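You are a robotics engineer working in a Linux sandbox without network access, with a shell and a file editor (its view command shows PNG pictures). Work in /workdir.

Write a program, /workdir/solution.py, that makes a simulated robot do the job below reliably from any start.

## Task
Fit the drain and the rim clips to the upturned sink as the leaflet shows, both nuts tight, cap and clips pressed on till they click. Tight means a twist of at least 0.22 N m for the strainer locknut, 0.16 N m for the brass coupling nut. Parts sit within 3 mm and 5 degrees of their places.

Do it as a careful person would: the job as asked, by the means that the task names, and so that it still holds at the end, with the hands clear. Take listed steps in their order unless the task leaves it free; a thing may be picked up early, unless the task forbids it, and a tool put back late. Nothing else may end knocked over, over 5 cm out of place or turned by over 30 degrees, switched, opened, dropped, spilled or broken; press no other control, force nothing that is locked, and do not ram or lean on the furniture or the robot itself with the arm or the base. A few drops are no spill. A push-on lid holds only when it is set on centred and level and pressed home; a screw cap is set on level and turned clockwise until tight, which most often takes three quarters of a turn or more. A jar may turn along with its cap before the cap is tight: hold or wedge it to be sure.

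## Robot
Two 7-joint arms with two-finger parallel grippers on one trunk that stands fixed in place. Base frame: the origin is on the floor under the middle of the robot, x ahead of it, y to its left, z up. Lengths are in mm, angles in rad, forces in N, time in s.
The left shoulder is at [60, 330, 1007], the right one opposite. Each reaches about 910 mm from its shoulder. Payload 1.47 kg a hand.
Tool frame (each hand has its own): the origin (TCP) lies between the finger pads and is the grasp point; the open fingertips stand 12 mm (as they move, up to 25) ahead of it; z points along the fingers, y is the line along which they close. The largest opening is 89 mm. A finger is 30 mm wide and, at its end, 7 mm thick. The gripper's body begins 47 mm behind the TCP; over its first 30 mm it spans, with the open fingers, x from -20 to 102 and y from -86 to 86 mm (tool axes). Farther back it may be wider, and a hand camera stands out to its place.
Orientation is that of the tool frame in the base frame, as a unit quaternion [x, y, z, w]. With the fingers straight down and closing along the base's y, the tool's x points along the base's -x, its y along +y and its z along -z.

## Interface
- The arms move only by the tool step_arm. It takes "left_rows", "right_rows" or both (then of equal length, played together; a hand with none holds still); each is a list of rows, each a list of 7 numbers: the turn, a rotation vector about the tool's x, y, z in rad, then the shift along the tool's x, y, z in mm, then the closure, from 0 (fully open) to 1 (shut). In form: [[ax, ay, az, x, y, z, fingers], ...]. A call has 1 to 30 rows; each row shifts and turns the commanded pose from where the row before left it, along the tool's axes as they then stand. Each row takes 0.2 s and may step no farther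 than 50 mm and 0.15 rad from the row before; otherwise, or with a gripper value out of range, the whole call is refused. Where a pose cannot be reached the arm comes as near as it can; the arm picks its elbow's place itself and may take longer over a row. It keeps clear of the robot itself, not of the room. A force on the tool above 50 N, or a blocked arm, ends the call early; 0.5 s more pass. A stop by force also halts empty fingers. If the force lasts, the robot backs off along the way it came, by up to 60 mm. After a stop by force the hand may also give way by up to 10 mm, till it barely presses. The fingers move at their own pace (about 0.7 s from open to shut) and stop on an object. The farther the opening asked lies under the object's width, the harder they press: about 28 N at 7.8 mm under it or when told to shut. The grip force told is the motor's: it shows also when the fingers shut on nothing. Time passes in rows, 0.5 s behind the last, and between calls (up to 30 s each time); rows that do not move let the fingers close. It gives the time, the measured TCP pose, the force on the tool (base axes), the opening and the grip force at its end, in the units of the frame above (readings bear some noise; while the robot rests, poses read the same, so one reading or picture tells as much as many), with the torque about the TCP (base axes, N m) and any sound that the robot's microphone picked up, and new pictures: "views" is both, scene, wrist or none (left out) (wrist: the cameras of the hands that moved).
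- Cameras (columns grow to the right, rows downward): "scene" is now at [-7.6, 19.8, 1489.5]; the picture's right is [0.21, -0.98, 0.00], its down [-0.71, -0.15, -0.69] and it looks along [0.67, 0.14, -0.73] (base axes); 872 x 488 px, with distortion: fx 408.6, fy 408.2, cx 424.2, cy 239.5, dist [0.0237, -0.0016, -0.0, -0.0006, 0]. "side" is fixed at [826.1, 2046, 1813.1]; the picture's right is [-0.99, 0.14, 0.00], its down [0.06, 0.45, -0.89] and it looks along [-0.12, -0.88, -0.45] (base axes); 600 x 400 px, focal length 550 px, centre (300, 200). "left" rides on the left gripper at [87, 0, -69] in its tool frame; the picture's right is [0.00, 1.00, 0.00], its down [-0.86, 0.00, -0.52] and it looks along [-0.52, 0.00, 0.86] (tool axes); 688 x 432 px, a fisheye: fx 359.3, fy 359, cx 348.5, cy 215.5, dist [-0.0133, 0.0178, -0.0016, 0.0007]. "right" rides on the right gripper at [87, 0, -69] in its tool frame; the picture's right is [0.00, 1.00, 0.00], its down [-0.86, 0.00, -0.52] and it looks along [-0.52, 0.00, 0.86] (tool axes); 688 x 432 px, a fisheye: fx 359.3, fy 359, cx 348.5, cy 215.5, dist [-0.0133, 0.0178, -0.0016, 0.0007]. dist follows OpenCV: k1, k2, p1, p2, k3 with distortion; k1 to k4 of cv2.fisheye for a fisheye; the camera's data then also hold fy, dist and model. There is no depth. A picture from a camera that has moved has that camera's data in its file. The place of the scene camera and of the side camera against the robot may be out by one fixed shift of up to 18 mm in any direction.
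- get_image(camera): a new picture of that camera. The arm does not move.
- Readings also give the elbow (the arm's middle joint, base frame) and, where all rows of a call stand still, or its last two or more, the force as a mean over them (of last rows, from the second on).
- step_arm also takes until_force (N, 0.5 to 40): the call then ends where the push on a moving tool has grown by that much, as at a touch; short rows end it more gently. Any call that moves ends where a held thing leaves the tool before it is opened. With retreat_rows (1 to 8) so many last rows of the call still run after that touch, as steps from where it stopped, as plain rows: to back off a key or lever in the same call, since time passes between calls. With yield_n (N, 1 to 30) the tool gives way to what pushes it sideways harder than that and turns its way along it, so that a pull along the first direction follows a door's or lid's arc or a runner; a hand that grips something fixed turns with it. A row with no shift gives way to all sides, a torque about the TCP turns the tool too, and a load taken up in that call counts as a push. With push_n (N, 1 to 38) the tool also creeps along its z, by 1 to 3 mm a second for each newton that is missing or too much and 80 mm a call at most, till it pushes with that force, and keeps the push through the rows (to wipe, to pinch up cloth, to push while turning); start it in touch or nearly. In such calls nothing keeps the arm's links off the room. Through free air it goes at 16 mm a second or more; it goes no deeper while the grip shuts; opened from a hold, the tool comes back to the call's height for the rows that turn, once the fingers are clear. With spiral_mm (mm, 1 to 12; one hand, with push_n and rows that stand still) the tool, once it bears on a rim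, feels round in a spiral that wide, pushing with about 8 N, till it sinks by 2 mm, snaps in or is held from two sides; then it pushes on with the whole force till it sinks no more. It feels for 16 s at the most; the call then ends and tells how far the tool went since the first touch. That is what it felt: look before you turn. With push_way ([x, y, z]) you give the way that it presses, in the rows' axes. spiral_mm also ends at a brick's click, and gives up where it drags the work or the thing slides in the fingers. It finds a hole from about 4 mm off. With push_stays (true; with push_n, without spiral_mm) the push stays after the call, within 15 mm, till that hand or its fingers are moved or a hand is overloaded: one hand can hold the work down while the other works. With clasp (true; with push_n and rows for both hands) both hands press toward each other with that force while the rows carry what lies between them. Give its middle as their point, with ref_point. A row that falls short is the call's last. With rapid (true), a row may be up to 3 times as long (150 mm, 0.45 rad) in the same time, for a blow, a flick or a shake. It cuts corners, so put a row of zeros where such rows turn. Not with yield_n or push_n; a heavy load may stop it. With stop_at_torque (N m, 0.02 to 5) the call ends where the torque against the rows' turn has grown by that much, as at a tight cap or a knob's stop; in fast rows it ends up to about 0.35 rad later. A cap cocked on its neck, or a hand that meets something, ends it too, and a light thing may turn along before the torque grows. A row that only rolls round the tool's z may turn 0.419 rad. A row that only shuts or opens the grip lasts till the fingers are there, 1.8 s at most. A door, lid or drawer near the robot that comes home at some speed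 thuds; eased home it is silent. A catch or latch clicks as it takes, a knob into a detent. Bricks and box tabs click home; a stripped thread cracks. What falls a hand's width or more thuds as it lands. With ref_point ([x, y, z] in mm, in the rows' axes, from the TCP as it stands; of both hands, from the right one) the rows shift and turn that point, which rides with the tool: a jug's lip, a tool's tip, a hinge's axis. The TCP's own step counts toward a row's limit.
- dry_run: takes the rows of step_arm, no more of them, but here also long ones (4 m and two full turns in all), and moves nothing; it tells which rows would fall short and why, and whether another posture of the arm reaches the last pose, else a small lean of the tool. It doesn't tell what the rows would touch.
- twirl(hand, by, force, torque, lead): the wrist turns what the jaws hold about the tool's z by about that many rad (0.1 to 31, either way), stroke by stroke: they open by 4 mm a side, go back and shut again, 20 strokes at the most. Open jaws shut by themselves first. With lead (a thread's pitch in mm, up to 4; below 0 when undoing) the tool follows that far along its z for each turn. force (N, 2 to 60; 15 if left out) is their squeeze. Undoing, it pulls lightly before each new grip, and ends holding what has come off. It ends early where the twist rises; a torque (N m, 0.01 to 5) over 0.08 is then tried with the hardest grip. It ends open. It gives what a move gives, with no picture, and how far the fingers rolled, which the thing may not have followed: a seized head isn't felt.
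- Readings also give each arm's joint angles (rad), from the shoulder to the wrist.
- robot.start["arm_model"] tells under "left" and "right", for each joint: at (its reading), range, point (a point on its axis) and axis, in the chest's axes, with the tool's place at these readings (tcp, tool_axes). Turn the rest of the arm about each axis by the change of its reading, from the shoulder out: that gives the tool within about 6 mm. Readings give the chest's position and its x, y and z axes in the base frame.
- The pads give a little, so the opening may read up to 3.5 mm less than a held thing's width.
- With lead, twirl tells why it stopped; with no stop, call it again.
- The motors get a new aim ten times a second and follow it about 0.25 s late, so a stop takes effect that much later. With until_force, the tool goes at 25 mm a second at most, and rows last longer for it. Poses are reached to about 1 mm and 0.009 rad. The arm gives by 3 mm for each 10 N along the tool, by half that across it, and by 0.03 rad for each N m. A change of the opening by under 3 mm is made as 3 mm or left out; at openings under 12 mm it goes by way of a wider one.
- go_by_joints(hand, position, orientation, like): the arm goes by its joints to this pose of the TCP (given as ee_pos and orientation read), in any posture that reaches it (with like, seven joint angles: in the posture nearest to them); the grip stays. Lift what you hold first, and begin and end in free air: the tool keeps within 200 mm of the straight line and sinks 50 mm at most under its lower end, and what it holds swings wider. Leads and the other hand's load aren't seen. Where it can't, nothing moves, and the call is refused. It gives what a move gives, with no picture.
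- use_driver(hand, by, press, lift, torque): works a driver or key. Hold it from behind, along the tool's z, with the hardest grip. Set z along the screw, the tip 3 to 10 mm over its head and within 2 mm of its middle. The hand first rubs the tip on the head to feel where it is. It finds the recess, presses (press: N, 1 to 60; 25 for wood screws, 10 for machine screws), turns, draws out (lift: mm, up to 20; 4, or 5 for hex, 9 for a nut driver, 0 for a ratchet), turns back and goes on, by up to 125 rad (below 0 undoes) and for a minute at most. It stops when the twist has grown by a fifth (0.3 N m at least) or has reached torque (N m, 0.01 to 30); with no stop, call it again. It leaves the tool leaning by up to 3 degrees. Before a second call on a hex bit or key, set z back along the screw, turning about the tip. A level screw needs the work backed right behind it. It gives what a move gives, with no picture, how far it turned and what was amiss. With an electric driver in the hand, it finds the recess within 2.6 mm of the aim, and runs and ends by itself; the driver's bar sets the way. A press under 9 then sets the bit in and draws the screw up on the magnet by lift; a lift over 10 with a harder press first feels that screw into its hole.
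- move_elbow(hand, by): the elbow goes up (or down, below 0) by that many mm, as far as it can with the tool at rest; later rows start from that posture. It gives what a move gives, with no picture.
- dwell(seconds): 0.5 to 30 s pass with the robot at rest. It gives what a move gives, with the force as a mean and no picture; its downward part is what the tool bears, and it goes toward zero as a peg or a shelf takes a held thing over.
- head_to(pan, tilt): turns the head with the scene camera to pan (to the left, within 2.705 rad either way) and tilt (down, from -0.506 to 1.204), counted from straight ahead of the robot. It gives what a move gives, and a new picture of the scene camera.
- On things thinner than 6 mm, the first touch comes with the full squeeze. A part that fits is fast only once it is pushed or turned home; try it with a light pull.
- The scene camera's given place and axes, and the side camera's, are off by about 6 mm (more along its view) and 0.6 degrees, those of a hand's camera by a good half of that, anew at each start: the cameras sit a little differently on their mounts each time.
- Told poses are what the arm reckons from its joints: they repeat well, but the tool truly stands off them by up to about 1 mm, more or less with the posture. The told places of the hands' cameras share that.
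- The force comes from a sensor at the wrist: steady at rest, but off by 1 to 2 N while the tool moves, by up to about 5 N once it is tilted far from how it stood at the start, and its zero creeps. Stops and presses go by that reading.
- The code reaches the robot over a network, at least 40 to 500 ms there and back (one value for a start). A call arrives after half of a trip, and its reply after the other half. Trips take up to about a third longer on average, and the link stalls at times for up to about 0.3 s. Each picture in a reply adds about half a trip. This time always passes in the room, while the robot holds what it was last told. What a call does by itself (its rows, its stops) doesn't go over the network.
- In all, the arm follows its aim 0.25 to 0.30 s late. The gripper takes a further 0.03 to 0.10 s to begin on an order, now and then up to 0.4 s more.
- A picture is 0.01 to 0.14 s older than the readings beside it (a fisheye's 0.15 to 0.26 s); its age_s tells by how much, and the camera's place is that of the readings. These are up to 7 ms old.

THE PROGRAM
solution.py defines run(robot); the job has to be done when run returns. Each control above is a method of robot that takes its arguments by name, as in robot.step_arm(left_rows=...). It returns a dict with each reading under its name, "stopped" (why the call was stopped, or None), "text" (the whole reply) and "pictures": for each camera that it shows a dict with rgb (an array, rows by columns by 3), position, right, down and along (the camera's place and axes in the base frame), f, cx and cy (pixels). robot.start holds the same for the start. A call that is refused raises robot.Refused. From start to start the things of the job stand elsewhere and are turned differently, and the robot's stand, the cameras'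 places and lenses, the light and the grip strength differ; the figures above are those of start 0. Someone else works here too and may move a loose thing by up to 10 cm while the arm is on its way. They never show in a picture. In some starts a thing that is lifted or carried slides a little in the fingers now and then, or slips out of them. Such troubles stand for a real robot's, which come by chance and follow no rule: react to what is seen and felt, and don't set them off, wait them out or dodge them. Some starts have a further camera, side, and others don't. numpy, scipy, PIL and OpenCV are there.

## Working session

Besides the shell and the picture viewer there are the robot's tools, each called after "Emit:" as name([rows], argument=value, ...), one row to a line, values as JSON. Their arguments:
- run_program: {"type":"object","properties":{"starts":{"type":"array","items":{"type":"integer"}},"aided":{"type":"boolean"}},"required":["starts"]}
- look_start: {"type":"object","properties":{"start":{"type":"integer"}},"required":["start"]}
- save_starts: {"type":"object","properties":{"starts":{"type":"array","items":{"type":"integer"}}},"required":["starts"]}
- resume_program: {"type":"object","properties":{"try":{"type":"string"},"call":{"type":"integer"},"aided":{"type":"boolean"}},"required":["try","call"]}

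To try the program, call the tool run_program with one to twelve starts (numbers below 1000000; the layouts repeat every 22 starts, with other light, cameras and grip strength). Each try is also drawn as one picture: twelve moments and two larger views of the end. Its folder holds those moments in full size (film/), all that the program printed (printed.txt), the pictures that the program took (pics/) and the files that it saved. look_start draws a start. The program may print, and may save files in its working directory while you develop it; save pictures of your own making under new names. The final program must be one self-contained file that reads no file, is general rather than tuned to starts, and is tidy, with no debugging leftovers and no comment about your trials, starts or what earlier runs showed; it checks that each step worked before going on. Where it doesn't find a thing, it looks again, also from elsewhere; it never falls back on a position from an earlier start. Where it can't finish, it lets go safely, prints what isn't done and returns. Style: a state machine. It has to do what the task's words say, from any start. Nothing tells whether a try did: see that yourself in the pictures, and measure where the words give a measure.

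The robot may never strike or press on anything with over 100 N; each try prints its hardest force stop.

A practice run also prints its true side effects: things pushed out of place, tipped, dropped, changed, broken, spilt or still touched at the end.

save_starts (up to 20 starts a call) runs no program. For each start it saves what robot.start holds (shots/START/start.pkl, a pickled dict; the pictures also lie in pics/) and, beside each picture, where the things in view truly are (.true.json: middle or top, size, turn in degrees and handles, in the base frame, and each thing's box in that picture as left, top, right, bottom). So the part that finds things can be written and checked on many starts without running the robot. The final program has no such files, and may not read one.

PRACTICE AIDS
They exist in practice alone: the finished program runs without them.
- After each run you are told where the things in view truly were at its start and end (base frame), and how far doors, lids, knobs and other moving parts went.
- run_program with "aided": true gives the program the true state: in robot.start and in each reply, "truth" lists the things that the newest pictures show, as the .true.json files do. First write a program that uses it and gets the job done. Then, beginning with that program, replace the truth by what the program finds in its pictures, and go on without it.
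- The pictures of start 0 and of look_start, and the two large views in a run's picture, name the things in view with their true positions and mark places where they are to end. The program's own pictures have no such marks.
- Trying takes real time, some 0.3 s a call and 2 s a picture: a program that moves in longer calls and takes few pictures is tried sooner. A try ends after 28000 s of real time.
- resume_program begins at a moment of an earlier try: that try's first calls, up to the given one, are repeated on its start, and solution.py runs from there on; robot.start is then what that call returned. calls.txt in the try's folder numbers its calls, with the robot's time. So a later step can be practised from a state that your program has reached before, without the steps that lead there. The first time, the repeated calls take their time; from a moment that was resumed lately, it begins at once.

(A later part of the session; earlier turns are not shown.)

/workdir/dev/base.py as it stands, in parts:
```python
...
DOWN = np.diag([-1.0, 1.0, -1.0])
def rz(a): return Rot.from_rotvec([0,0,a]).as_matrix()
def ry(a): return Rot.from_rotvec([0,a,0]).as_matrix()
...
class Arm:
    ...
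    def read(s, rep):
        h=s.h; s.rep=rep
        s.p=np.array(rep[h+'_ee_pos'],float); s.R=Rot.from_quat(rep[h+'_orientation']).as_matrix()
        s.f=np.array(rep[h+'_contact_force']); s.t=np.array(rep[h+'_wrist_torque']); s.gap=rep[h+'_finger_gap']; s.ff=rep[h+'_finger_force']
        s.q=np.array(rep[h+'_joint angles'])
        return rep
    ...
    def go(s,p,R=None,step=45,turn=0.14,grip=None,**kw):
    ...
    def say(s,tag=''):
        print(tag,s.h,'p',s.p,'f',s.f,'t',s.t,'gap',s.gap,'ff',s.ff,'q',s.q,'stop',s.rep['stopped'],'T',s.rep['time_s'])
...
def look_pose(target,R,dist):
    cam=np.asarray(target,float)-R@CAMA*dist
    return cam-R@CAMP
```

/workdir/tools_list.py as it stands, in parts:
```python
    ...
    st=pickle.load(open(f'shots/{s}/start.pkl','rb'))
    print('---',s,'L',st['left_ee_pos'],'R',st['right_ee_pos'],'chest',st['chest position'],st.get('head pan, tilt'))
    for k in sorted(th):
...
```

View /tmp/a.png

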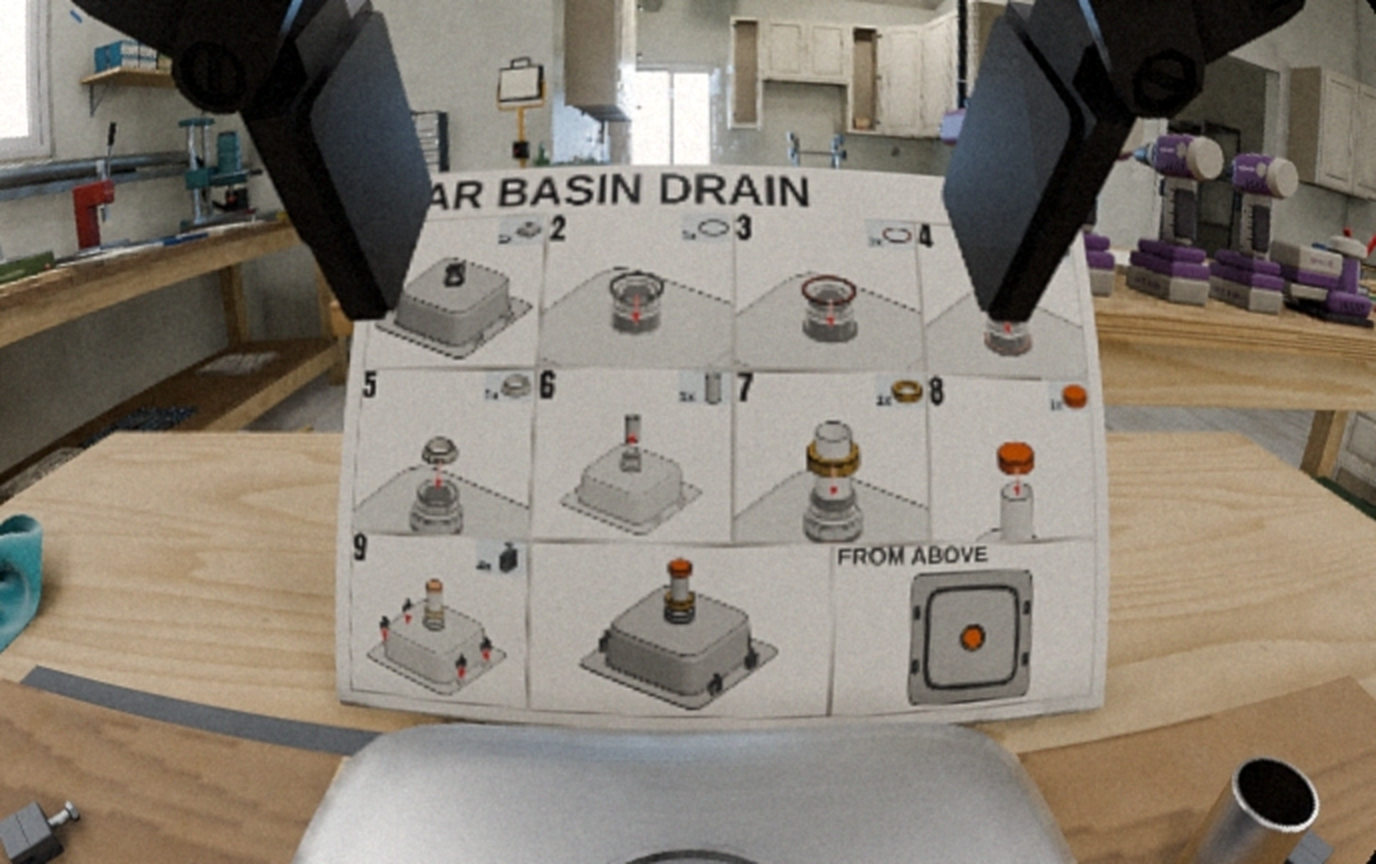

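View /tmp/c.png

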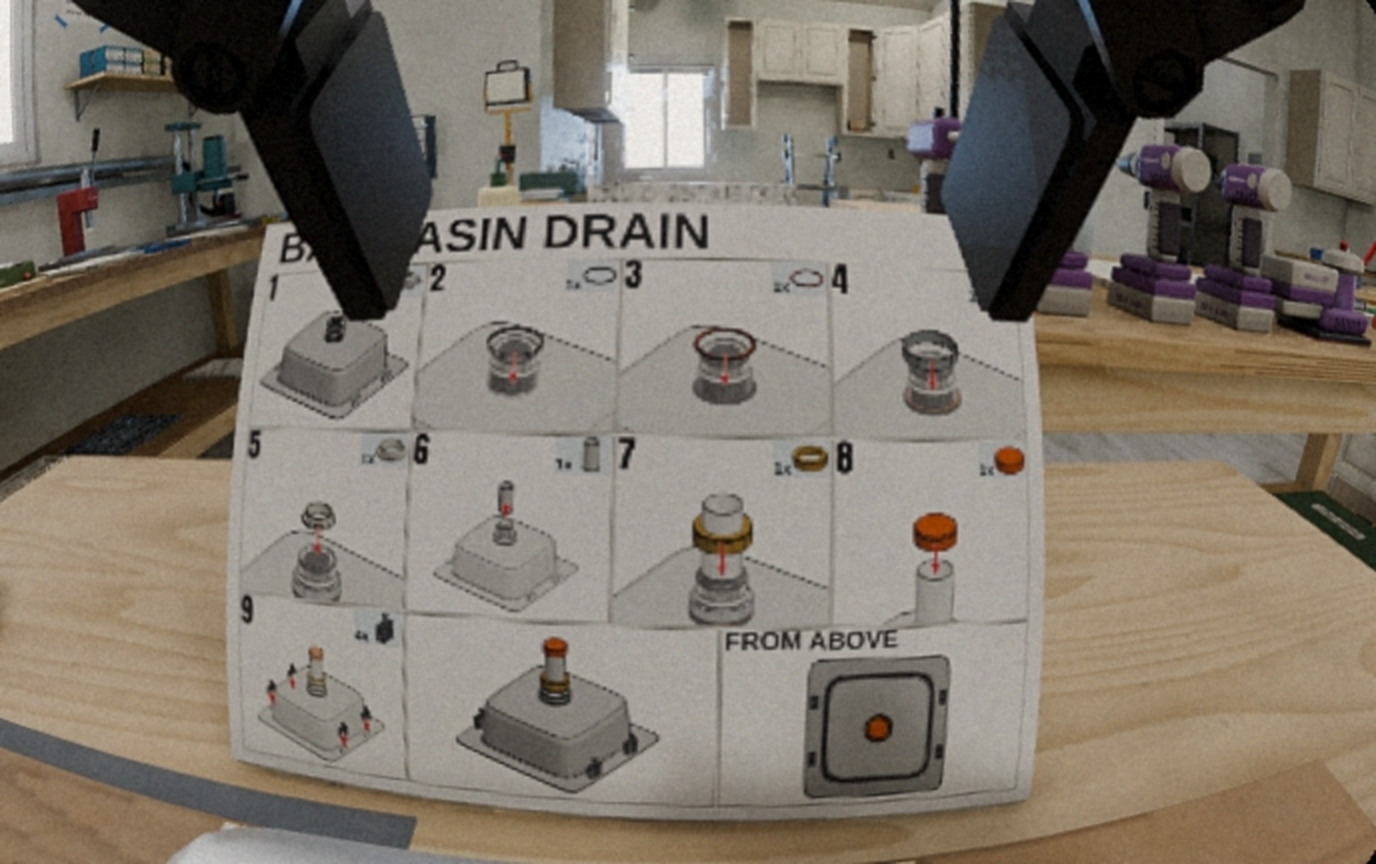

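```bash
cd /workdir; cat > dev/mont.py <<'E'
import sys
from PIL import Image, ImageDraw
def mont(files,out,cols=2,scale=1.0,rot=False,crop=None):
    ims=[]
    for f in files:
        im=Image.open(f).convert('RGB')
        if crop: im=im.crop(crop)
        if rot: im=im.rotate(180)
        im=im.resize((int(im.width*scale),int(im.height*scale)),Image.LANCZOS)
        ImageDraw.Draw(im).text((4,4),f.split('/')[-1],fill=(255,255,0)); ims.append(im)
    w=max(i.width for i in ims);h=max(i.height for i in ims)
    W=Image.new('RGB',(w*cols,h*((len(ims)+cols-1)//cols)))
    for k,i in enumerate(ims): W.paste(i,((k%cols)*w,(k//cols)*h))
    W.save(out)
if __name__=='__main__':
    import argparse
    a=argparse.ArgumentParser(); a.add_argument('files',nargs='+'); a.add_argument('-o',default='/tmp/a.png'); a.add_argument('-c',type=int,default=2); a.add_argument('-s',type=float,default=1); a.add_argument('-r',action='store_true'); a.add_argument('--crop',type=int,nargs=4)
    a=a.parse_args(); mont(a.files,a.o,a.c,a.s,a.r,a.crop)
E
P=runs/003_start0/pics; python3 dev/mont.py $P/0{14,20,22,24,27,29}_left.png -r -o /tmp/a.png -s 1.1;  python3 dev/mont.py $P/0{32,34}_left.png $P/0{38,41,43,47}_right.png -r -o /tmp/b.png -s 1.1
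```

```text
(no output)
```

View /tmp/a.png

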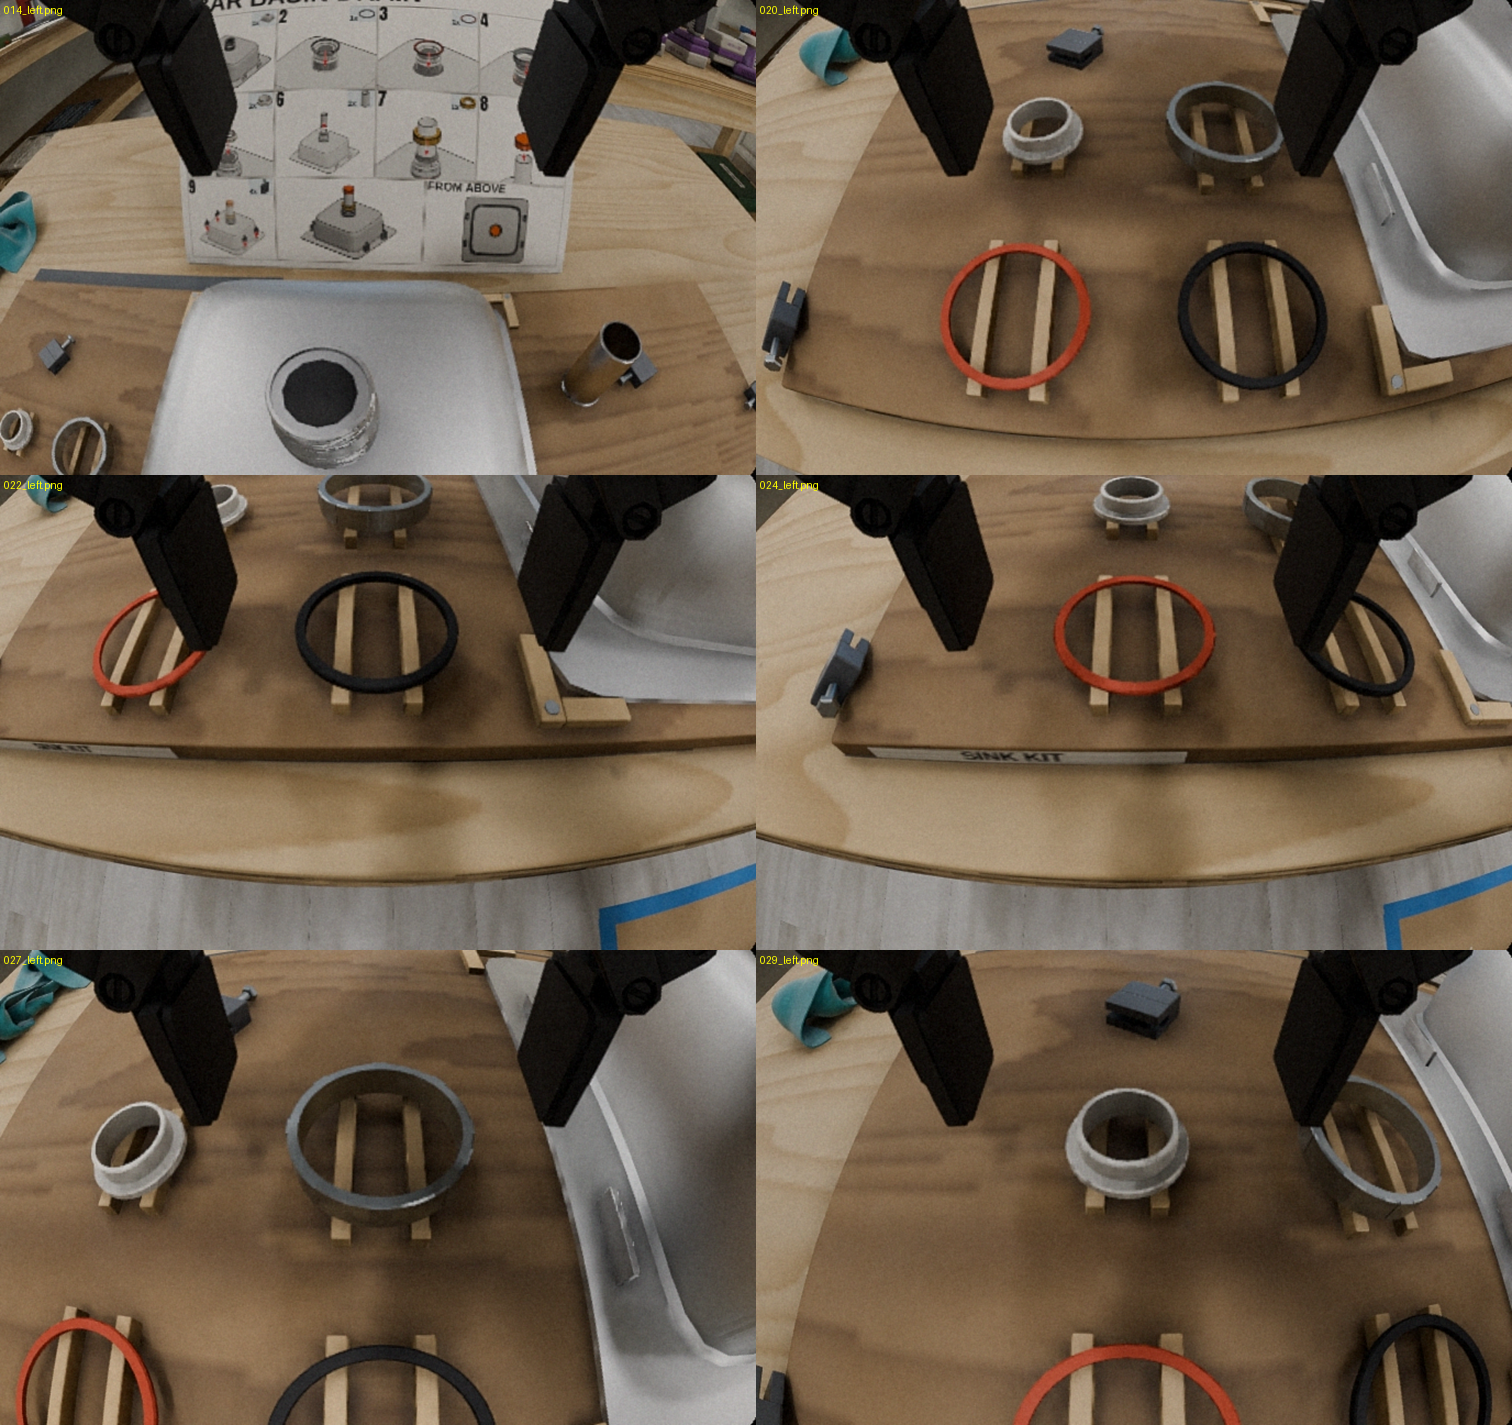

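View /tmp/b.png

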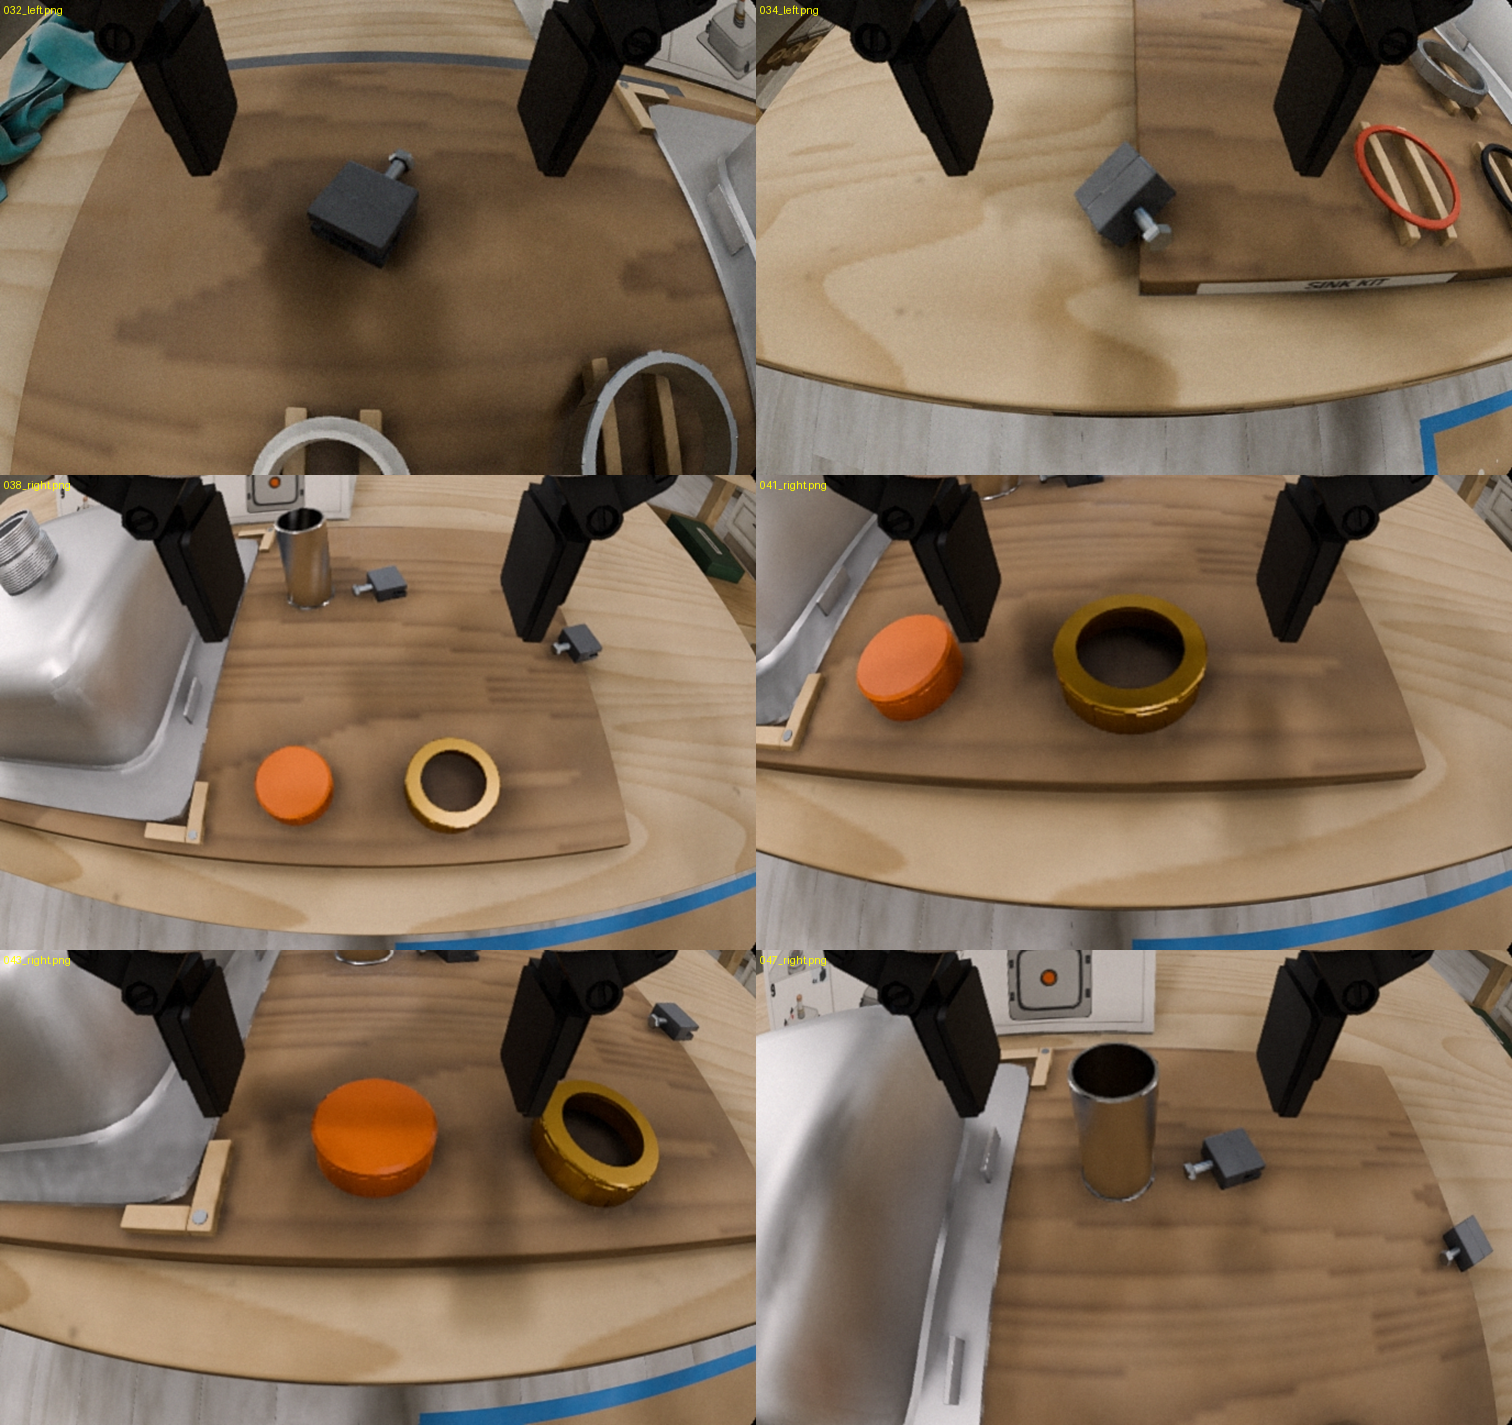

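```bash
cd /workdir; cat > dev/geo.py <<'E'
import numpy as np, cv2, json
from PIL import Image
from scipy.spatial.transform import Rotation as Rot
np.set_printoptions(precision=2, suppress=True, linewidth=200)
class Cam:
    def __init__(s,p):
        s.rgb=p.get('rgb'); s.o=np.array(p['position'],float)
        A=np.array([p['right'],p['down'],p['along']],float).T
        u,_,v=np.linalg.svd(A); s.R=u@v
        s.f=np.array([p['f'],p.get('fy',p['f'])]); s.c=np.array([p['cx'],p['cy']]); s.k=np.array(p.get('dist',[0]*5)); s.model=p.get('model')
    @staticmethod
    def load(png):
        p=json.load(open(png[:-4]+'.json')); p['rgb']=np.array(Image.open(png).convert('RGB')); return Cam(p)
    def project(s,P):
        q=(np.asarray(P,float)-s.o)@s.R
        r=np.hypot(q[...,0],q[...,1])+1e-9
        if s.model=='fisheye':
            t=np.arctan2(r,q[...,2]); t2=t*t; d=t*(1+t2*(s.k[0]+t2*(s.k[1]+t2*(s.k[2]+t2*s.k[3]))))
        else:
            t=r/q[...,2]; d=t*(1+s.k[0]*t*t+s.k[1]*t**4)
        return q[...,:2]*(d/r)[...,None]*s.f+s.c
    def ray(s,px):
        m=(np.asarray(px,float)-s.c)/s.f; d=np.hypot(m[...,0],m[...,1])+1e-12; t=d.copy()
        for _ in range(8):
            t2=t*t
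            t=d/(1+t2*(s.k[0]+t2*(s.k[1]+t2*(s.k[2]+t2*s.k[3])))) if s.model=='fisheye' else d/(1+s.k[0]*t2+s.k[1]*t2*t2)
        if s.model!='fisheye': t=np.arctan(t)
        v=np.concatenate([m*(np.sin(t)/d)[...,None],np.cos(t)[...,None]],-1)
        return v@s.R.T
    def on(s,px,z):
        v=s.ray(px); return s.o+v*((z-s.o[2])/v[...,2])[...,None]
    def plan(s,x0,x1,y0,y1,z,res=0.5):
        X,Y=np.meshgrid(np.arange(x1,x0,-res),np.arange(y1,y0,-res),indexing='ij')
        uv=s.project(np.stack([X,Y,np.full_like(X,z)],-1)).astype(np.float32)
        return cv2.remap(s.rgb,uv[...,0],uv[...,1],cv2.INTER_CUBIC)
def grid(img,x1,y1,res,step=10):
    img=img.copy(); h,w=img.shape[:2]
    for x in range(int(x1//step*step),int(x1-h*res),-step):
        r=int((x1-x)/res); cv2.line(img,(0,r),(8,r),(255,255,0),1)
        if x%(2*step)==0: cv2.putText(img,str(x),(10,r+4),0,0.35,(255,255,0),1)
    for y in range(int(y1//step*step),int(y1-w*res),-step):
        c=int((y1-y)/res); cv2.line(img,(c,0),(c,8),(255,255,0),1)
        if y%(2*step)==0: cv2.putText(img,str(y),(c-10,20),0,0.35,(255,255,0),1)
    return img
def circ(c,r,n=60):
    a=np.linspace(0,2*np.pi,n); return np.asarray(c,float)+np.stack([r*np.cos(a),r*np.sin(a),0*a],-1)
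def zoom(cam,P,half=60,k=5,lines=(),gamma=1.0):
    c=cam.project(np.asarray(P,float)) if len(P)==3 else np.asarray(P,float)
    x0,y0=int(c[0]-half),int(c[1]-half)
    M=np.array([[k,0,-k*x0+(k-1)/2],[0,k,-k*y0+(k-1)/2]],float)
    im=cv2.warpAffine(cam.rgb,M,(2*half*k,2*half*k),flags=cv2.INTER_CUBIC)
    if gamma!=1: im=(255*(im/255.)**gamma).astype(np.uint8)
    for L in lines:
        uv=(cam.project(np.asarray(L,float))-[x0,y0])*k+(k-1)/2
        cv2.polylines(im,[np.round(uv*16).astype(np.int32)],False,(0,255,0),1,cv2.LINE_AA,4)
    for u in range((x0//10+1)*10,x0+2*half,10):
        cv2.line(im,((u-x0)*k+k//2,0),((u-x0)*k+k//2,6),(255,255,0),1)
        if u%20==0: cv2.putText(im,str(u),((u-x0)*k-10,18),0,0.35,(255,255,0),1)
    for v in range((y0//10+1)*10,y0+2*half,10):
        cv2.line(im,(0,(v-y0)*k+k//2),(6,(v-y0)*k+k//2),(255,255,0),1)
        if v%20==0: cv2.putText(im,str(v),(8,(v-y0)*k+6),0,0.35,(255,255,0),1)
    return im
def tile(ims,cols,out='/tmp/a.png'):
    h=max(i.shape[0] for i in ims); w=max(i.shape[1] for i in ims)
    W=np.zeros((h*((len(ims)+cols-1)//cols),w*cols,3),np.uint8)
    for k,i in enumerate(ims): W[(k//cols)*h:(k//cols)*h+i.shape[0],(k%cols)*w:(k%cols)*w+i.shape[1]]=i
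    Image.fromarray(W).save(out)
E
cat > /tmp/t.py <<'E'
import sys; sys.path.insert(0,'dev')
from geo import *
P='runs/003_start0/pics/'
a=Cam.load(P+'047_right.png'); b=Cam.load(P+'038_right.png'); c=Cam.load(P+'014_left.png'); d=Cam.load(P+'027_left.png')
tile([grid(a.plan(540,880,-60,60,754),880,60,.5),grid(b.plan(540,880,-60,60,754),880,60,.5),grid(d.plan(540,880,200,320,754),880,320,.5),grid(c.plan(540,880,10,250,897),880,250,.5)],4)
E
python3 /tmp/t.py
```

```text
(no output)
```

View /tmp/a.png

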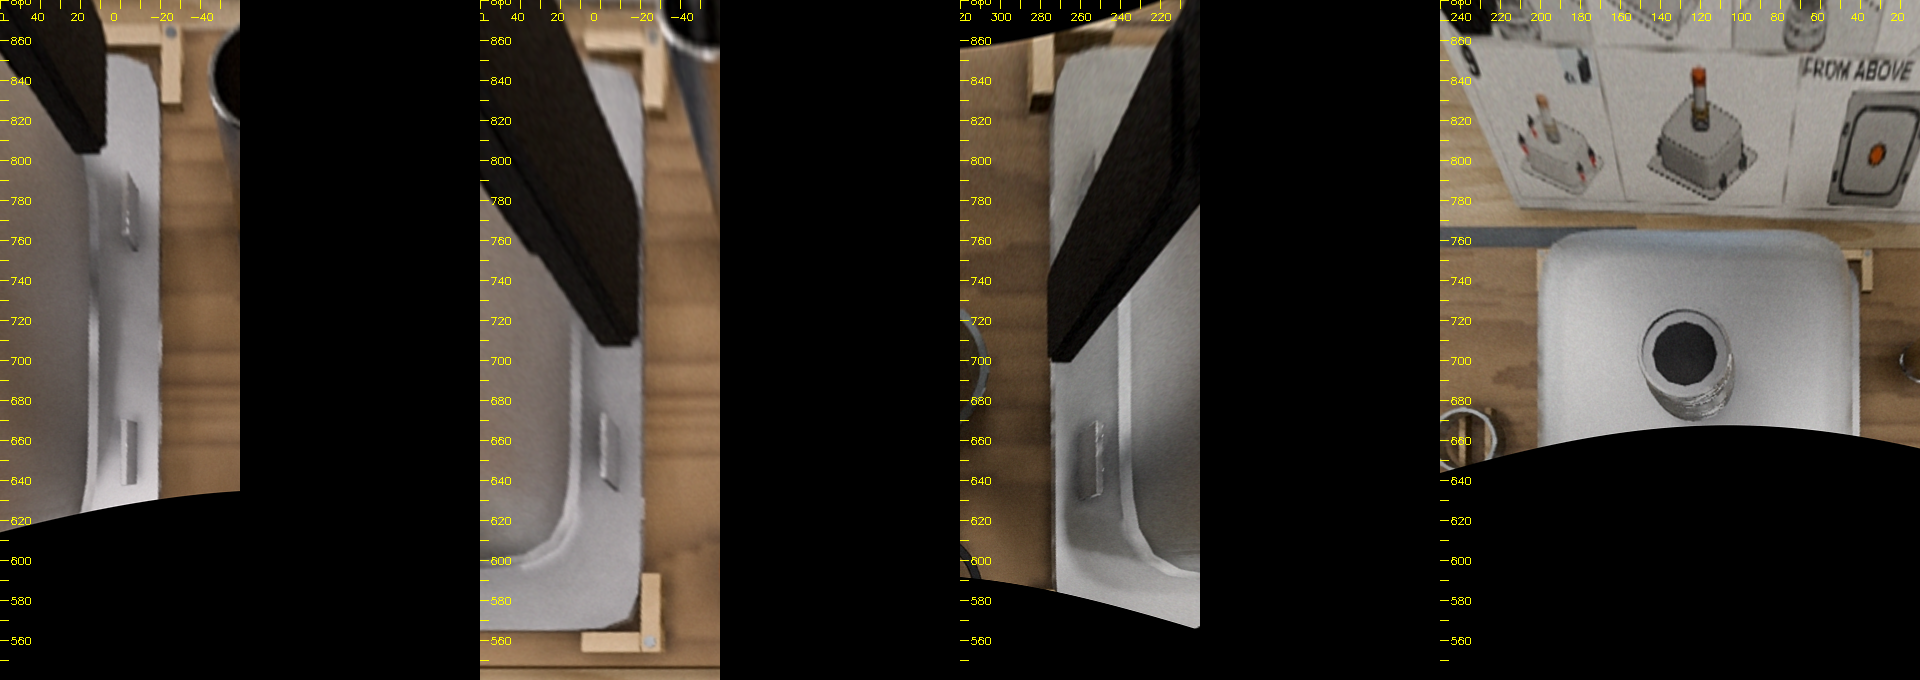

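```bash
cd /workdir; cat >> dev/base.py <<'E'
def rotv(v):
    a=np.linalg.norm(v)
    if a<1e-12: return np.eye(3)
    x,y,z=v/a; K=np.array([[0,-z,y],[z,0,-x],[-y,x,0]]); return np.eye(3)+np.sin(a)*K+(1-np.cos(a))*K@K
def logr(R): return Rot.from_matrix(R).as_rotvec()
class Kin:
    def __init__(s,start,hand):
        m=start['arm_model'][hand]; c=np.array(start['chest position'])
        s.q0=np.array(m['at']); s.lim=np.array(m['range']); s.pt=np.array(m['point'])+c
        s.ax=np.array(m['axis']); s.ax/=np.linalg.norm(s.ax,axis=1)[:,None]
        s.tcp=np.array(m['tcp'])+c; s.R0=np.array(m['tool_axes']).T
        s.sh=s.pt[0]; s.sg=s.ax[0][2]
    def fk(s,q):
        R=np.eye(3); t=np.zeros(3); P=[];A=[]
        for i in range(7):
            P.append(R@s.pt[i]+t); A.append(R@s.ax[i])
            Ri=rotv(s.ax[i]*(q[i]-s.q0[i])); t=t+R@(s.pt[i]-Ri@s.pt[i]); R=R@Ri
        return R@s.tcp+t,R@s.R0,np.array(P),np.array(A)
    def ik(s,p,R,q,it=60,margin=0.03):
        q=np.array(q,float)
        for _ in range(it):
            pc,Rc,P,A=s.fk(q); e=np.r_[p-pc,200*logr(R@Rc.T)]
            if np.linalg.norm(e)<0.2: break
            J=np.r_[np.cross(A,pc-P).T,200*A.T]
            free=np.ones(7)
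            for k in range(2):
                Jf=J*free; dq=Jf.T@np.linalg.solve(Jf@Jf.T+100*np.eye(6),e)
                bad=((q<=s.lim[:,0]+margin)&(dq<0))|((q>=s.lim[:,1]-margin)&(dq>0))
                if not bad.any(): break
                free[bad]=0
            dq*=min(1,0.4/np.abs(dq).max()) if np.abs(dq).max()>0 else 1
            q=np.clip(q+dq,s.lim[:,0]+margin,s.lim[:,1]-margin)
        return q,np.linalg.norm(e)
    def slack(s,p,R):
        d=np.asarray(p)-247*R[:,2]-s.sh; a=d@R[:,2]; b=np.sqrt(d@d-a*a)
        return 648.9-np.hypot(b-76,a)
    def natural(s,p,R):
        d=np.asarray(p)-247*R[:,2]-s.sh; az=np.arctan2(d[1],d[0]); best=None
        for q7 in (-2,0,2):
            q,e=s.ik(np.asarray(p,float),R,[az*s.sg,0.5,0,1.4,0,0.9,q7])
            c=e*10+abs(q[2])+abs(q[4])+abs(q[0]-az*s.sg)
            if best is None or c<best[0]: best=(c,q,e)
        return best[1:]
def tool(az,tilt=0.0,roll=0.0):
    """fingers point down, leaning so that they point toward azimuth az by tilt; roll 0: camera on the side the fingers come from"""
    return rz(az)@ry(-tilt)@DOWN@rz(roll)
E
cat > /tmp/t.py <<'E'
import sys,pickle; sys.path.insert(0,'dev')
from base import *
st=pickle.load(open('shots/0/start.pkl','rb'))
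KL=Kin(st,'left');KR=Kin(st,'right')
print(KL.fk([-2.25,-1.56,1.4,1.72,1.54,1.73,2.31])[:2])
print(KR.fk([0.35,1.28,0.01,0.33,-0.01,1.53,-2.79])[:2], KR.slack([733.2,-84.5,859.6],DOWN))
for az in range(-180,180,45):
    print(az,KL.natural([710,130,880],tool(np.radians(az))),KR.natural([650,-150,780],tool(np.radians(az))))
for cy in (80,130,180):
    print(cy,[round(KL.slack([710,cy,z],DOWN)) for z in (860,900,940,980,1000)])
    for th in (0,15,25,45,65):
        print(' tabs tilt',th,[round(KL.slack([710+dx,cy+130,775],tool(-np.pi/2,np.radians(th)))) for dx in (-58,58)],[round(KR.slack([710+dx,cy-130,775],tool(np.pi/2,np.radians(th)))) for dx in (-58,58)])
E
python3 /tmp/t.py
```

```text
(array([621.94, 388.64, 832.69]), array([[-1.  ,  0.  ,  0.01],
       [ 0.  ,  1.  ,  0.  ],
       [-0.01,  0.  , -1.  ]]))
(array([733.49, -82.9 , 858.02]), array([[-1., -0.,  0.],
       [-0.,  1.,  0.],
       [-0.,  0., -1.]])) 0.5768336959367844
-180 (array([ 0.32,  0.85, -0.04,  1.04,  0.03,  1.25,  0.28]), np.float64(0.05789936522019077)) (array([ 0.33,  0.72, -0.04,  1.57,  0.03,  0.85,  0.27]), np.float64(0.04800917211940539))
-135 (array([ 0.22,  0.85,  0.15,  1.04, -0.12,  1.25,  1.14]), np.float64(0.014022295404279598)) (array([ 0.24,  0.72,  0.07,  1.57, -0.06,  0.85, -0.45]), np.float64(0.05076438202303025))
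-90 (array([ 0.29,  0.85,  0.02,  1.04, -0.02,  1.25,  1.88]), np.float64(0.04824289208130429)) (array([ 0.38,  0.72, -0.11,  1.57,  0.09,  0.86, -1.33]), np.float64(0.003154705911043496))
-45 (array([ 0.53,  0.89, -0.43,  1.03,  0.34,  1.28,  2.51]), np.float64(0.01628863314610563)) (array([ 0.29,  0.72,  0.01,  1.57, -0.01,  0.85, -2.06]), np.float64(0.042444582984176055))
0 (array([ 0.22,  0.85,  0.14,  1.04, -0.11,  1.25, -2.8 ]), np.float64(0.012696129303586006)) (array([ 0.2 ,  0.72,  0.12,  1.57, -0.11,  0.86, -2.78]), np.float64(0.003942578550514292))
45 (array([ 0.29,  0.85,  0.01,  1.04, -0.01,  1.25, -2.05]), np.float64(0.04623978100146652)) (array([ 0.63,  0.77, -0.42,  1.56,  0.37,  0.89,  2.43]), np.float64(0.0028446811095783463))
90 (array([ 0.36,  0.85, -0.12,  1.04,  0.09,  1.25, -1.31]), np.float64(0.00843465363768574)) (array([ 0.28,  0.72,  0.02,  1.57, -0.02,  0.85,  1.88]), np.float64(0.043273068743788674))
135 (array([ 0.43,  0.86, -0.24,  1.04,  0.19,  1.26, -0.57]), np.float64(0.028788166461223362)) (array([ 0.19,  0.72,  0.14,  1.57, -0.12,  0.86,  1.15]), np.float64(0.003371787725760371))
80 [20, 13, 3, -9, -16]
 tabs tilt 0 [121, 7] [70, -37]
 tabs tilt 15 [130, 15] [94, -16]
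 tabs tilt 25 [133, 17] [107, -5]
 tabs tilt 45 [128, 12] [119, 6]
 tabs tilt 65 [110, -2] [115, 2]
130 [36, 29, 18, 6, -1]
 tabs tilt 0 [128, 13] [47, -56]
 tabs tilt 15 [133, 17] [75, -32]
 tabs tilt 25 [132, 16] [90, -19]
 tabs tilt 45 [121, 7] [107, -4]
 tabs tilt 65 [99, -11] [107, -4]
180 [49, 41, 31, 18, 11]
 tabs tilt 0 [132, 16] [21, -79]
 tabs tilt 15 [131, 15] [53, -51]
 tabs tilt 25 [127, 12] [70, -36]
 tabs tilt 45 [110, -3] [92, -17]
 tabs tilt 65 [84, -24] [95, -14]
```

```bash
cd /workdir; cat > /tmp/t.py <<'E'
import sys,pickle; sys.path.insert(0,'dev')
from base import *
from geo import Cam
for tag,p,pos,R in pickle.load(open('runs/003_start0/e1.pkl','rb')):
    c=Cam(p); print(tag,R.T@(c.o-pos),(R.T@c.R).T.ravel().round(3)*1000)
for s in range(6):
    st=pickle.load(open(f'shots/{s}/start.pkl','rb'))
    for h in ('left','right'):
        c=Cam(st['pictures'][h]); R=Rot.from_quat(st[h+'_orientation']).as_matrix(); pos=np.array(st[h+'_ee_pos'])
        print(s,h,R.T@(c.o-pos),(R.T@c.R).T.ravel().round(3)*1000,c.f,c.c,c.k*100)
E
python3 /tmp/t.py
```

```text
leaf [ 86.43  -0.36 -69.58] [  -1. 1000.   -1. -854.   -1. -520. -520.    0.  854.]
leaf [ 86.31   0.18 -68.89] [  -0. 1000.    0. -855.    0. -519. -519.   -0.  855.]
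leaf [ 85.9   -0.25 -69.57] [   0. 1000.   -1. -857.   -0. -515. -515.    1.  857.]
leaf [ 85.71  -0.24 -69.67] [  -0. 1000.   -4. -857.   -2. -515. -515.    3.  857.]
sink [ 86.02  -0.6  -69.72] [  -0. 1000.   -2. -856.   -1. -517. -517.    2.  856.]
sink [ 86.11  -0.22 -69.64] [   0. 1000.   -3. -856.   -1. -516. -516.    2.  856.]
rings [ 86.03  -0.26 -69.85] [  -0. 1000.   -0. -857.   -0. -515. -515.   -0.  857.]
rings [ 85.92   0.17 -70.29] [   1. 1000.   -1. -856.    0. -517. -517.    2.  856.]
rings [ 85.98  -0.91 -70.22] [   4. 1000.   -3. -857.    2. -516. -516.    5.  857.]
rings [ 86.19  -1.76 -69.67] [  -2. 1000.    1. -855.   -1. -518. -518.   -2.  855.]
rings [ 86.    -0.19 -70.2 ] [  -0. 1000.   -3. -856.   -2. -516. -516.    3.  856.]
clip [ 85.68  -1.39 -70.73] [  -2. 1000.   -0. -856.   -2. -517. -517.   -1.  856.]
clip [ 85.98  -0.52 -70.05] [  -0. 1000.   -4. -856.   -2. -516. -516.    3.  856.]
r [ 87.3    0.33 -68.8 ] [   2. 1000.   -1. -856.    1. -516. -516.    2.  856.]
r [ 87.6   0.1 -68.9] [   0. 1000.   -2. -857.   -1. -516. -516.    1.  857.]
r [ 87.7    0.79 -69.1 ] [   1. 1000.   -3. -856.   -0. -516. -516.    3.  856.]
r [ 87.2   0.4 -69.6] [  -0. 1000.   -1. -856.   -1. -516. -516.    1.  856.]
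r [ 87.26  -0.47 -68.47] [   1. 1000.   -2. -856.   -1. -517. -517.    2.  856.]
0 left [ 86.04  -0.16 -69.63] [   0. 1000.   -0. -857.    0. -516. -516.    1.  857.] [359.3 359. ] [348.5 215.5] [-1.33  1.78 -0.16  0.07]
0 right [ 87.5   0.6 -68.7] [  -0. 1000.   -1. -857.   -1. -516. -516.    1.  857.] [359.3 359. ] [348.5 215.5] [-1.33  1.78 -0.16  0.07]
1 left [ 86.7  -0.5 -70.4] [  -1. 1000.    0. -857.   -1. -516. -516.   -1.  857.] [359.3 359. ] [348.5 215.5] [-1.33  1.78 -0.16  0.07]
1 right [ 86.5    0.94 -68.8 ] [  -2. 1000.   -0. -857.   -2. -515. -515.   -1.  857.] [359.3 359. ] [348.5 215.5] [-1.33  1.78 -0.16  0.07]
2 left [ 86.6  -0.5 -70.2] [  -1. 1000.   -0. -856.   -1. -517. -517.   -0.  856.] [359.3 359. ] [348.5 215.5] [-1.33  1.78 -0.16  0.07]
2 right [ 86.6   1.  -68.6] [  -2. 1000.    1. -856.   -1. -517. -517.   -2.  856.] [359.3 359. ] [348.5 215.5] [-1.33  1.78 -0.16  0.07]
3 left [ 87.2   -0.23 -69.8 ] [  -1. 1000.   -1. -856.   -2. -518. -518.    0.  856.] [359.3 359. ] [348.5 215.5] [-1.33  1.78 -0.16  0.07]
3 right [ 86.4    0.63 -68.8 ] [   1. 1000.   -1. -856.   -0. -516. -516.    1.  856.] [359.3 359. ] [348.5 215.5] [-1.33  1.78 -0.16  0.07]
4 left [ 86.9   0.6 -70.1] [  -1. 1000.    0. -856.   -1. -516. -516.   -1.  856.] [359.3 359. ] [348.5 215.5] [-1.33  1.78 -0.16  0.07]
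4 right [ 86.36  -0.5  -69.07] [  -0. 1000.    1. -856.    0. -517. -517.   -1.  856.] [359.3 359. ] [348.5 215.5] [-1.33  1.78 -0.16  0.07]
5 left [ 86.8   0.7 -70. ] [  -1. 1000.    0. -855.   -0. -518. -518.   -1.  855.] [359.3 359. ] [348.5 215.5] [-1.33  1.78 -0.16  0.07]
5 right [ 86.34  -0.87 -68.53] [   1. 1000.    1. -855.    1. -519. -519.   -1.  855.] [359.3 359. ] [348.5 215.5] [-1.33  1.78 -0.16  0.07]
```

```bash
cd /workdir; cat >> dev/base.py <<'E'
import pickle
class Lab:
    def __init__(s,robot):
        s.r=robot; s.L=Arm(robot,'left'); s.R=Arm(robot,'right'); s.pics=[]
        st=robot.start
        if 'arm_model' not in st: st=pickle.loads(START)
        s.L.k=Kin(st,'left'); s.R.k=Kin(st,'right')
    def jgo(s,a,p,R,q=None):
        if q is None: q,e=a.k.natural(p,R)
        a.read(s.r.go_by_joints(hand=a.h,position=[float(v) for v in p],orientation=Rot.from_matrix(R).as_quat().tolist(),like=[float(v) for v in q]))
        a.say('jgo')
    def hold(s,a,n=3,grip=None,**kw):
        if grip is not None: a.grip=grip
        return a.read(s.r.step_arm(**{a.h+'_rows':[[0,0,0,0,0,0,float(a.grip)]]*n},**kw))
    def snap(s,a,tag):
        s.hold(a,2)
        rep=a.read(s.r.get_image(camera=a.h)); s.pics.append(dict(tag=tag,hand=a.h,pic=rep['pictures'][a.h],p=a.p.copy(),R=a.R.copy(),gap=a.gap,rep={k:v for k,v in rep.items() if k!='pictures'})); a.say(tag)
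    def save(s): pickle.dump(s.pics,open('pics.pkl','wb'))
def look(target,az,tilt,dist,roll=0):
    R=tool(np.radians(az),np.radians(tilt),np.radians(roll)); return look_pose(target,R,dist),R
E
python3 - <<'E'
import pickle
st=pickle.load(open('/workdir/shots/0/start.pkl','rb'))
open('/workdir/dev/base.py','a').write('START='+repr(pickle.dumps({k:st[k] for k in ('arm_model','chest position')}))+'\n')
E
cat > dev/e2.py <<'E'
def run(robot):
    B=Lab(robot); L,R=B.L,B.R; d=np.radians
    B.jgo(R,[450,-330,1050],tool(d(-45)))
    B.jgo(L,[500,330,1050],tool(d(-60)))
    # calibration views on the red ring
    ring=np.array([590,437,762.])
    for az,tilt,dist in [(-60,0,220),(-60,0,135),(-120,0,135),(-180,0,135),(-240,0,135),(-300,0,135),(-300,0,220),(-180,-25,200),(-90,20,180)]:
        L.go(*look(ring,az,tilt,dist)); B.snap(L,'calL')
    for g in (0.2,0.35,0.55,0.7,1.0,0.0):
        B.hold(L,4,g); B.snap(L,'fingL')
    L.go([600,380,980],tool(d(-60)))
    drain=np.array([710,130,880.])
    for az,tilt,dist in [(-30,0,150),(-90,0,150),(-150,0,150),(-90,35,170),(-45,50,170),(-45,58,170)]:
        L.go(*look(drain,az,tilt,dist)); B.snap(L,'drain')
    L.go([620,400,950],tool(d(-90),d(20)))
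    tab=np.array([652,260,760.])
    for az,tilt,dist in [(-90,20,150),(-70,40,150),(-110,40,150)]:
        L.go(*look(tab,az,tilt,dist)); B.snap(L,'tab')
    w=np.array([685,437,766.])
    L.go([620,400,900],tool(d(-90),d(20)))
    L.go([620,450,900],tool(d(-180),d(0)))
    L.go([620,450,900],tool(d(-270),d(0)))
    for az,tilt,dist in [(30,45,150),]:
        L.go(*look(w,az,tilt,dist)); B.snap(L,'washer')
    L.go([550,400,950],tool(d(60)))
    cap=np.array([590,-85,769.])
    R.go([550,-200,950],tool(d(-45)))
    for az,tilt,dist in [(-45,0,220),(-45,0,150),(-100,0,150),(-180,0,150),(-240,0,150),(-290,0,150),(-290,0,220),(-180,-25,200),(-270,20,180)]:
        R.go(*look(cap+[0,-46,0],az,tilt,dist)); B.snap(R,'calR')
    for g in (0.2,0.35,0.55,0.7,1.0,0.0):
        B.hold(R,4,g); B.snap(R,'fingR')
    B.save()
E
cat dev/base.py dev/e2.py > solution.py
```

```text
(no output)
```

Emit:
run_program(starts=[0])

```text
start 0: the program crashed; ended at 8 s after 5 calls; force stops 0; side effects: none; picture: runs/004_start0/film.png
truly, at the start (base frame, mm): rubber drain gasket middle [590.0, 345.0, 762.0], turned -90.0 degrees; fiber friction ring middle [590.0, 437.0, 761.0], turned -90.0 degrees; flanged tailpiece washer middle [685.0, 437.0, 766.0], turned -90.0 degrees; chrome tailpiece middle [764.0, -78.0, 789.0], turned -62.0 degrees; strainer locknut middle [685.0, 345.0, 766.0], turned -90.0 degrees; brass coupling nut middle [590.0, -177.0, 760.0], turned -90.0 degrees; pipe dust cap middle [590.0, -85.0, 760.0], turned -90.0 degrees; sink rim clip middle [779.0, 425.0, 759.0], turned -31.0 degrees; sink rim clip middle [570.0, 562.0, 759.0], turned 90.0 degrees; sink rim clip middle [705.0, -292.0, 759.0], turned -113.0 degrees; sink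 rim clip middle [765.0, -134.0, 759.0], turned 110.0 degrees; upturned bar sink middle [710.0, 130.0, 824.0], turned -90.0 degrees; sink kit board middle [710.0, 130.0, 750.0], turned -90.0 degrees
truly, at the end (base frame, mm): rubber drain gasket middle [590.0, 345.0, 762.0], turned -90.0 degrees; fiber friction ring middle [590.0, 437.0, 761.0], turned -90.0 degrees; flanged tailpiece washer middle [685.0, 437.0, 766.0], turned -90.0 degrees; chrome tailpiece middle [764.0, -78.0, 789.0], turned -62.0 degrees; strainer locknut middle [685.0, 345.0, 766.0], turned -90.0 degrees; brass coupling nut middle [590.0, -177.0, 760.0], turned -90.0 degrees; pipe dust cap middle [590.0, -85.0, 760.0], turned -90.0 degrees; sink rim clip middle [779.0, 425.0, 759.0], turned -31.0 degrees; sink rim clip middle [570.0, 562.0, 759.0], turned 90.0 degrees; sink rim clip middle [705.0, -292.0, 759.0], turned -113.0 degrees; sink rim clip middle [765.0, -134.0, 759.0], turned 110.0 degrees; upturned bar sink middle [710.0, 130.0, 824.0], turned -90.0 degrees; sink kit board middle [710.0, 130.0, 750.0], turned -90.0 degrees; teal cloth middle [914.0, 674.0, 757.0], its own corners [[804.0, 647.0, 741.0], [900.0, 660.0, 741.0], [999.0, 777.0, 758.0], [893.0, 607.0, 741.0]], 25% lying open
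jgo right p [ 450.  -330.7 1050.2] f [-0.1  0.4  0. ] t [-0.05 -0.01  0.  ] gap 88.8 ff 0.0 q [-0.07 -0.3   0.06  2.11  0.02  1.33 -2.38] stop None T 1.8
jgo left p [ 500.6  330.1 1049.4] f [-0.1 -0.5 -0.6] t [ 0.07 -0.01  0.  ] gap 88.8 ff 0.0 q [ 0.22 -0.13 -0.2   1.95 -0.03  1.33  2.12] stop None T 4.3
Traceback (most recent call last):
  File "solution.py", line 119, in run
    L.go(*look(ring,az,tilt,dist)); B.snap(L,'calL')
                                    ~~~~~~^^^^^^^^^^
  File "solution.py", line 107, in snap
    rep=a.read(s.r.get_image(camera=a.h)); s.pics.append(dict(tag=tag,hand=a.h,pic=rep['pictures'][a.h],p=a.p.copy(),R=a.R.copy(),gap=a.gap,rep={k:v for k,v in rep.items() if k!='pictures'})); a.say(tag)
  File "solution.py", line 13, in read
    s.p=np.array(rep[h+'_ee_pos'],float); s.R=Rot.from_quat(rep[h+'_orientation']).as_matrix()
                 ~~~^^^^^^^^^^^^^
KeyError: 'left_ee_pos'
```

```bash
cd /workdir; python3 - <<'E'
s=open('dev/base.py').read()
s=s.replace("""        s.hold(a,2)
        rep=a.read(s.r.get_image(camera=a.h));""","""        rep=s.hold(a,3,views='wrist');""")
open('dev/base.py','w').write(s)
E
cat dev/base.py dev/e2.py > solution.py
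```

```text
(no output)
```

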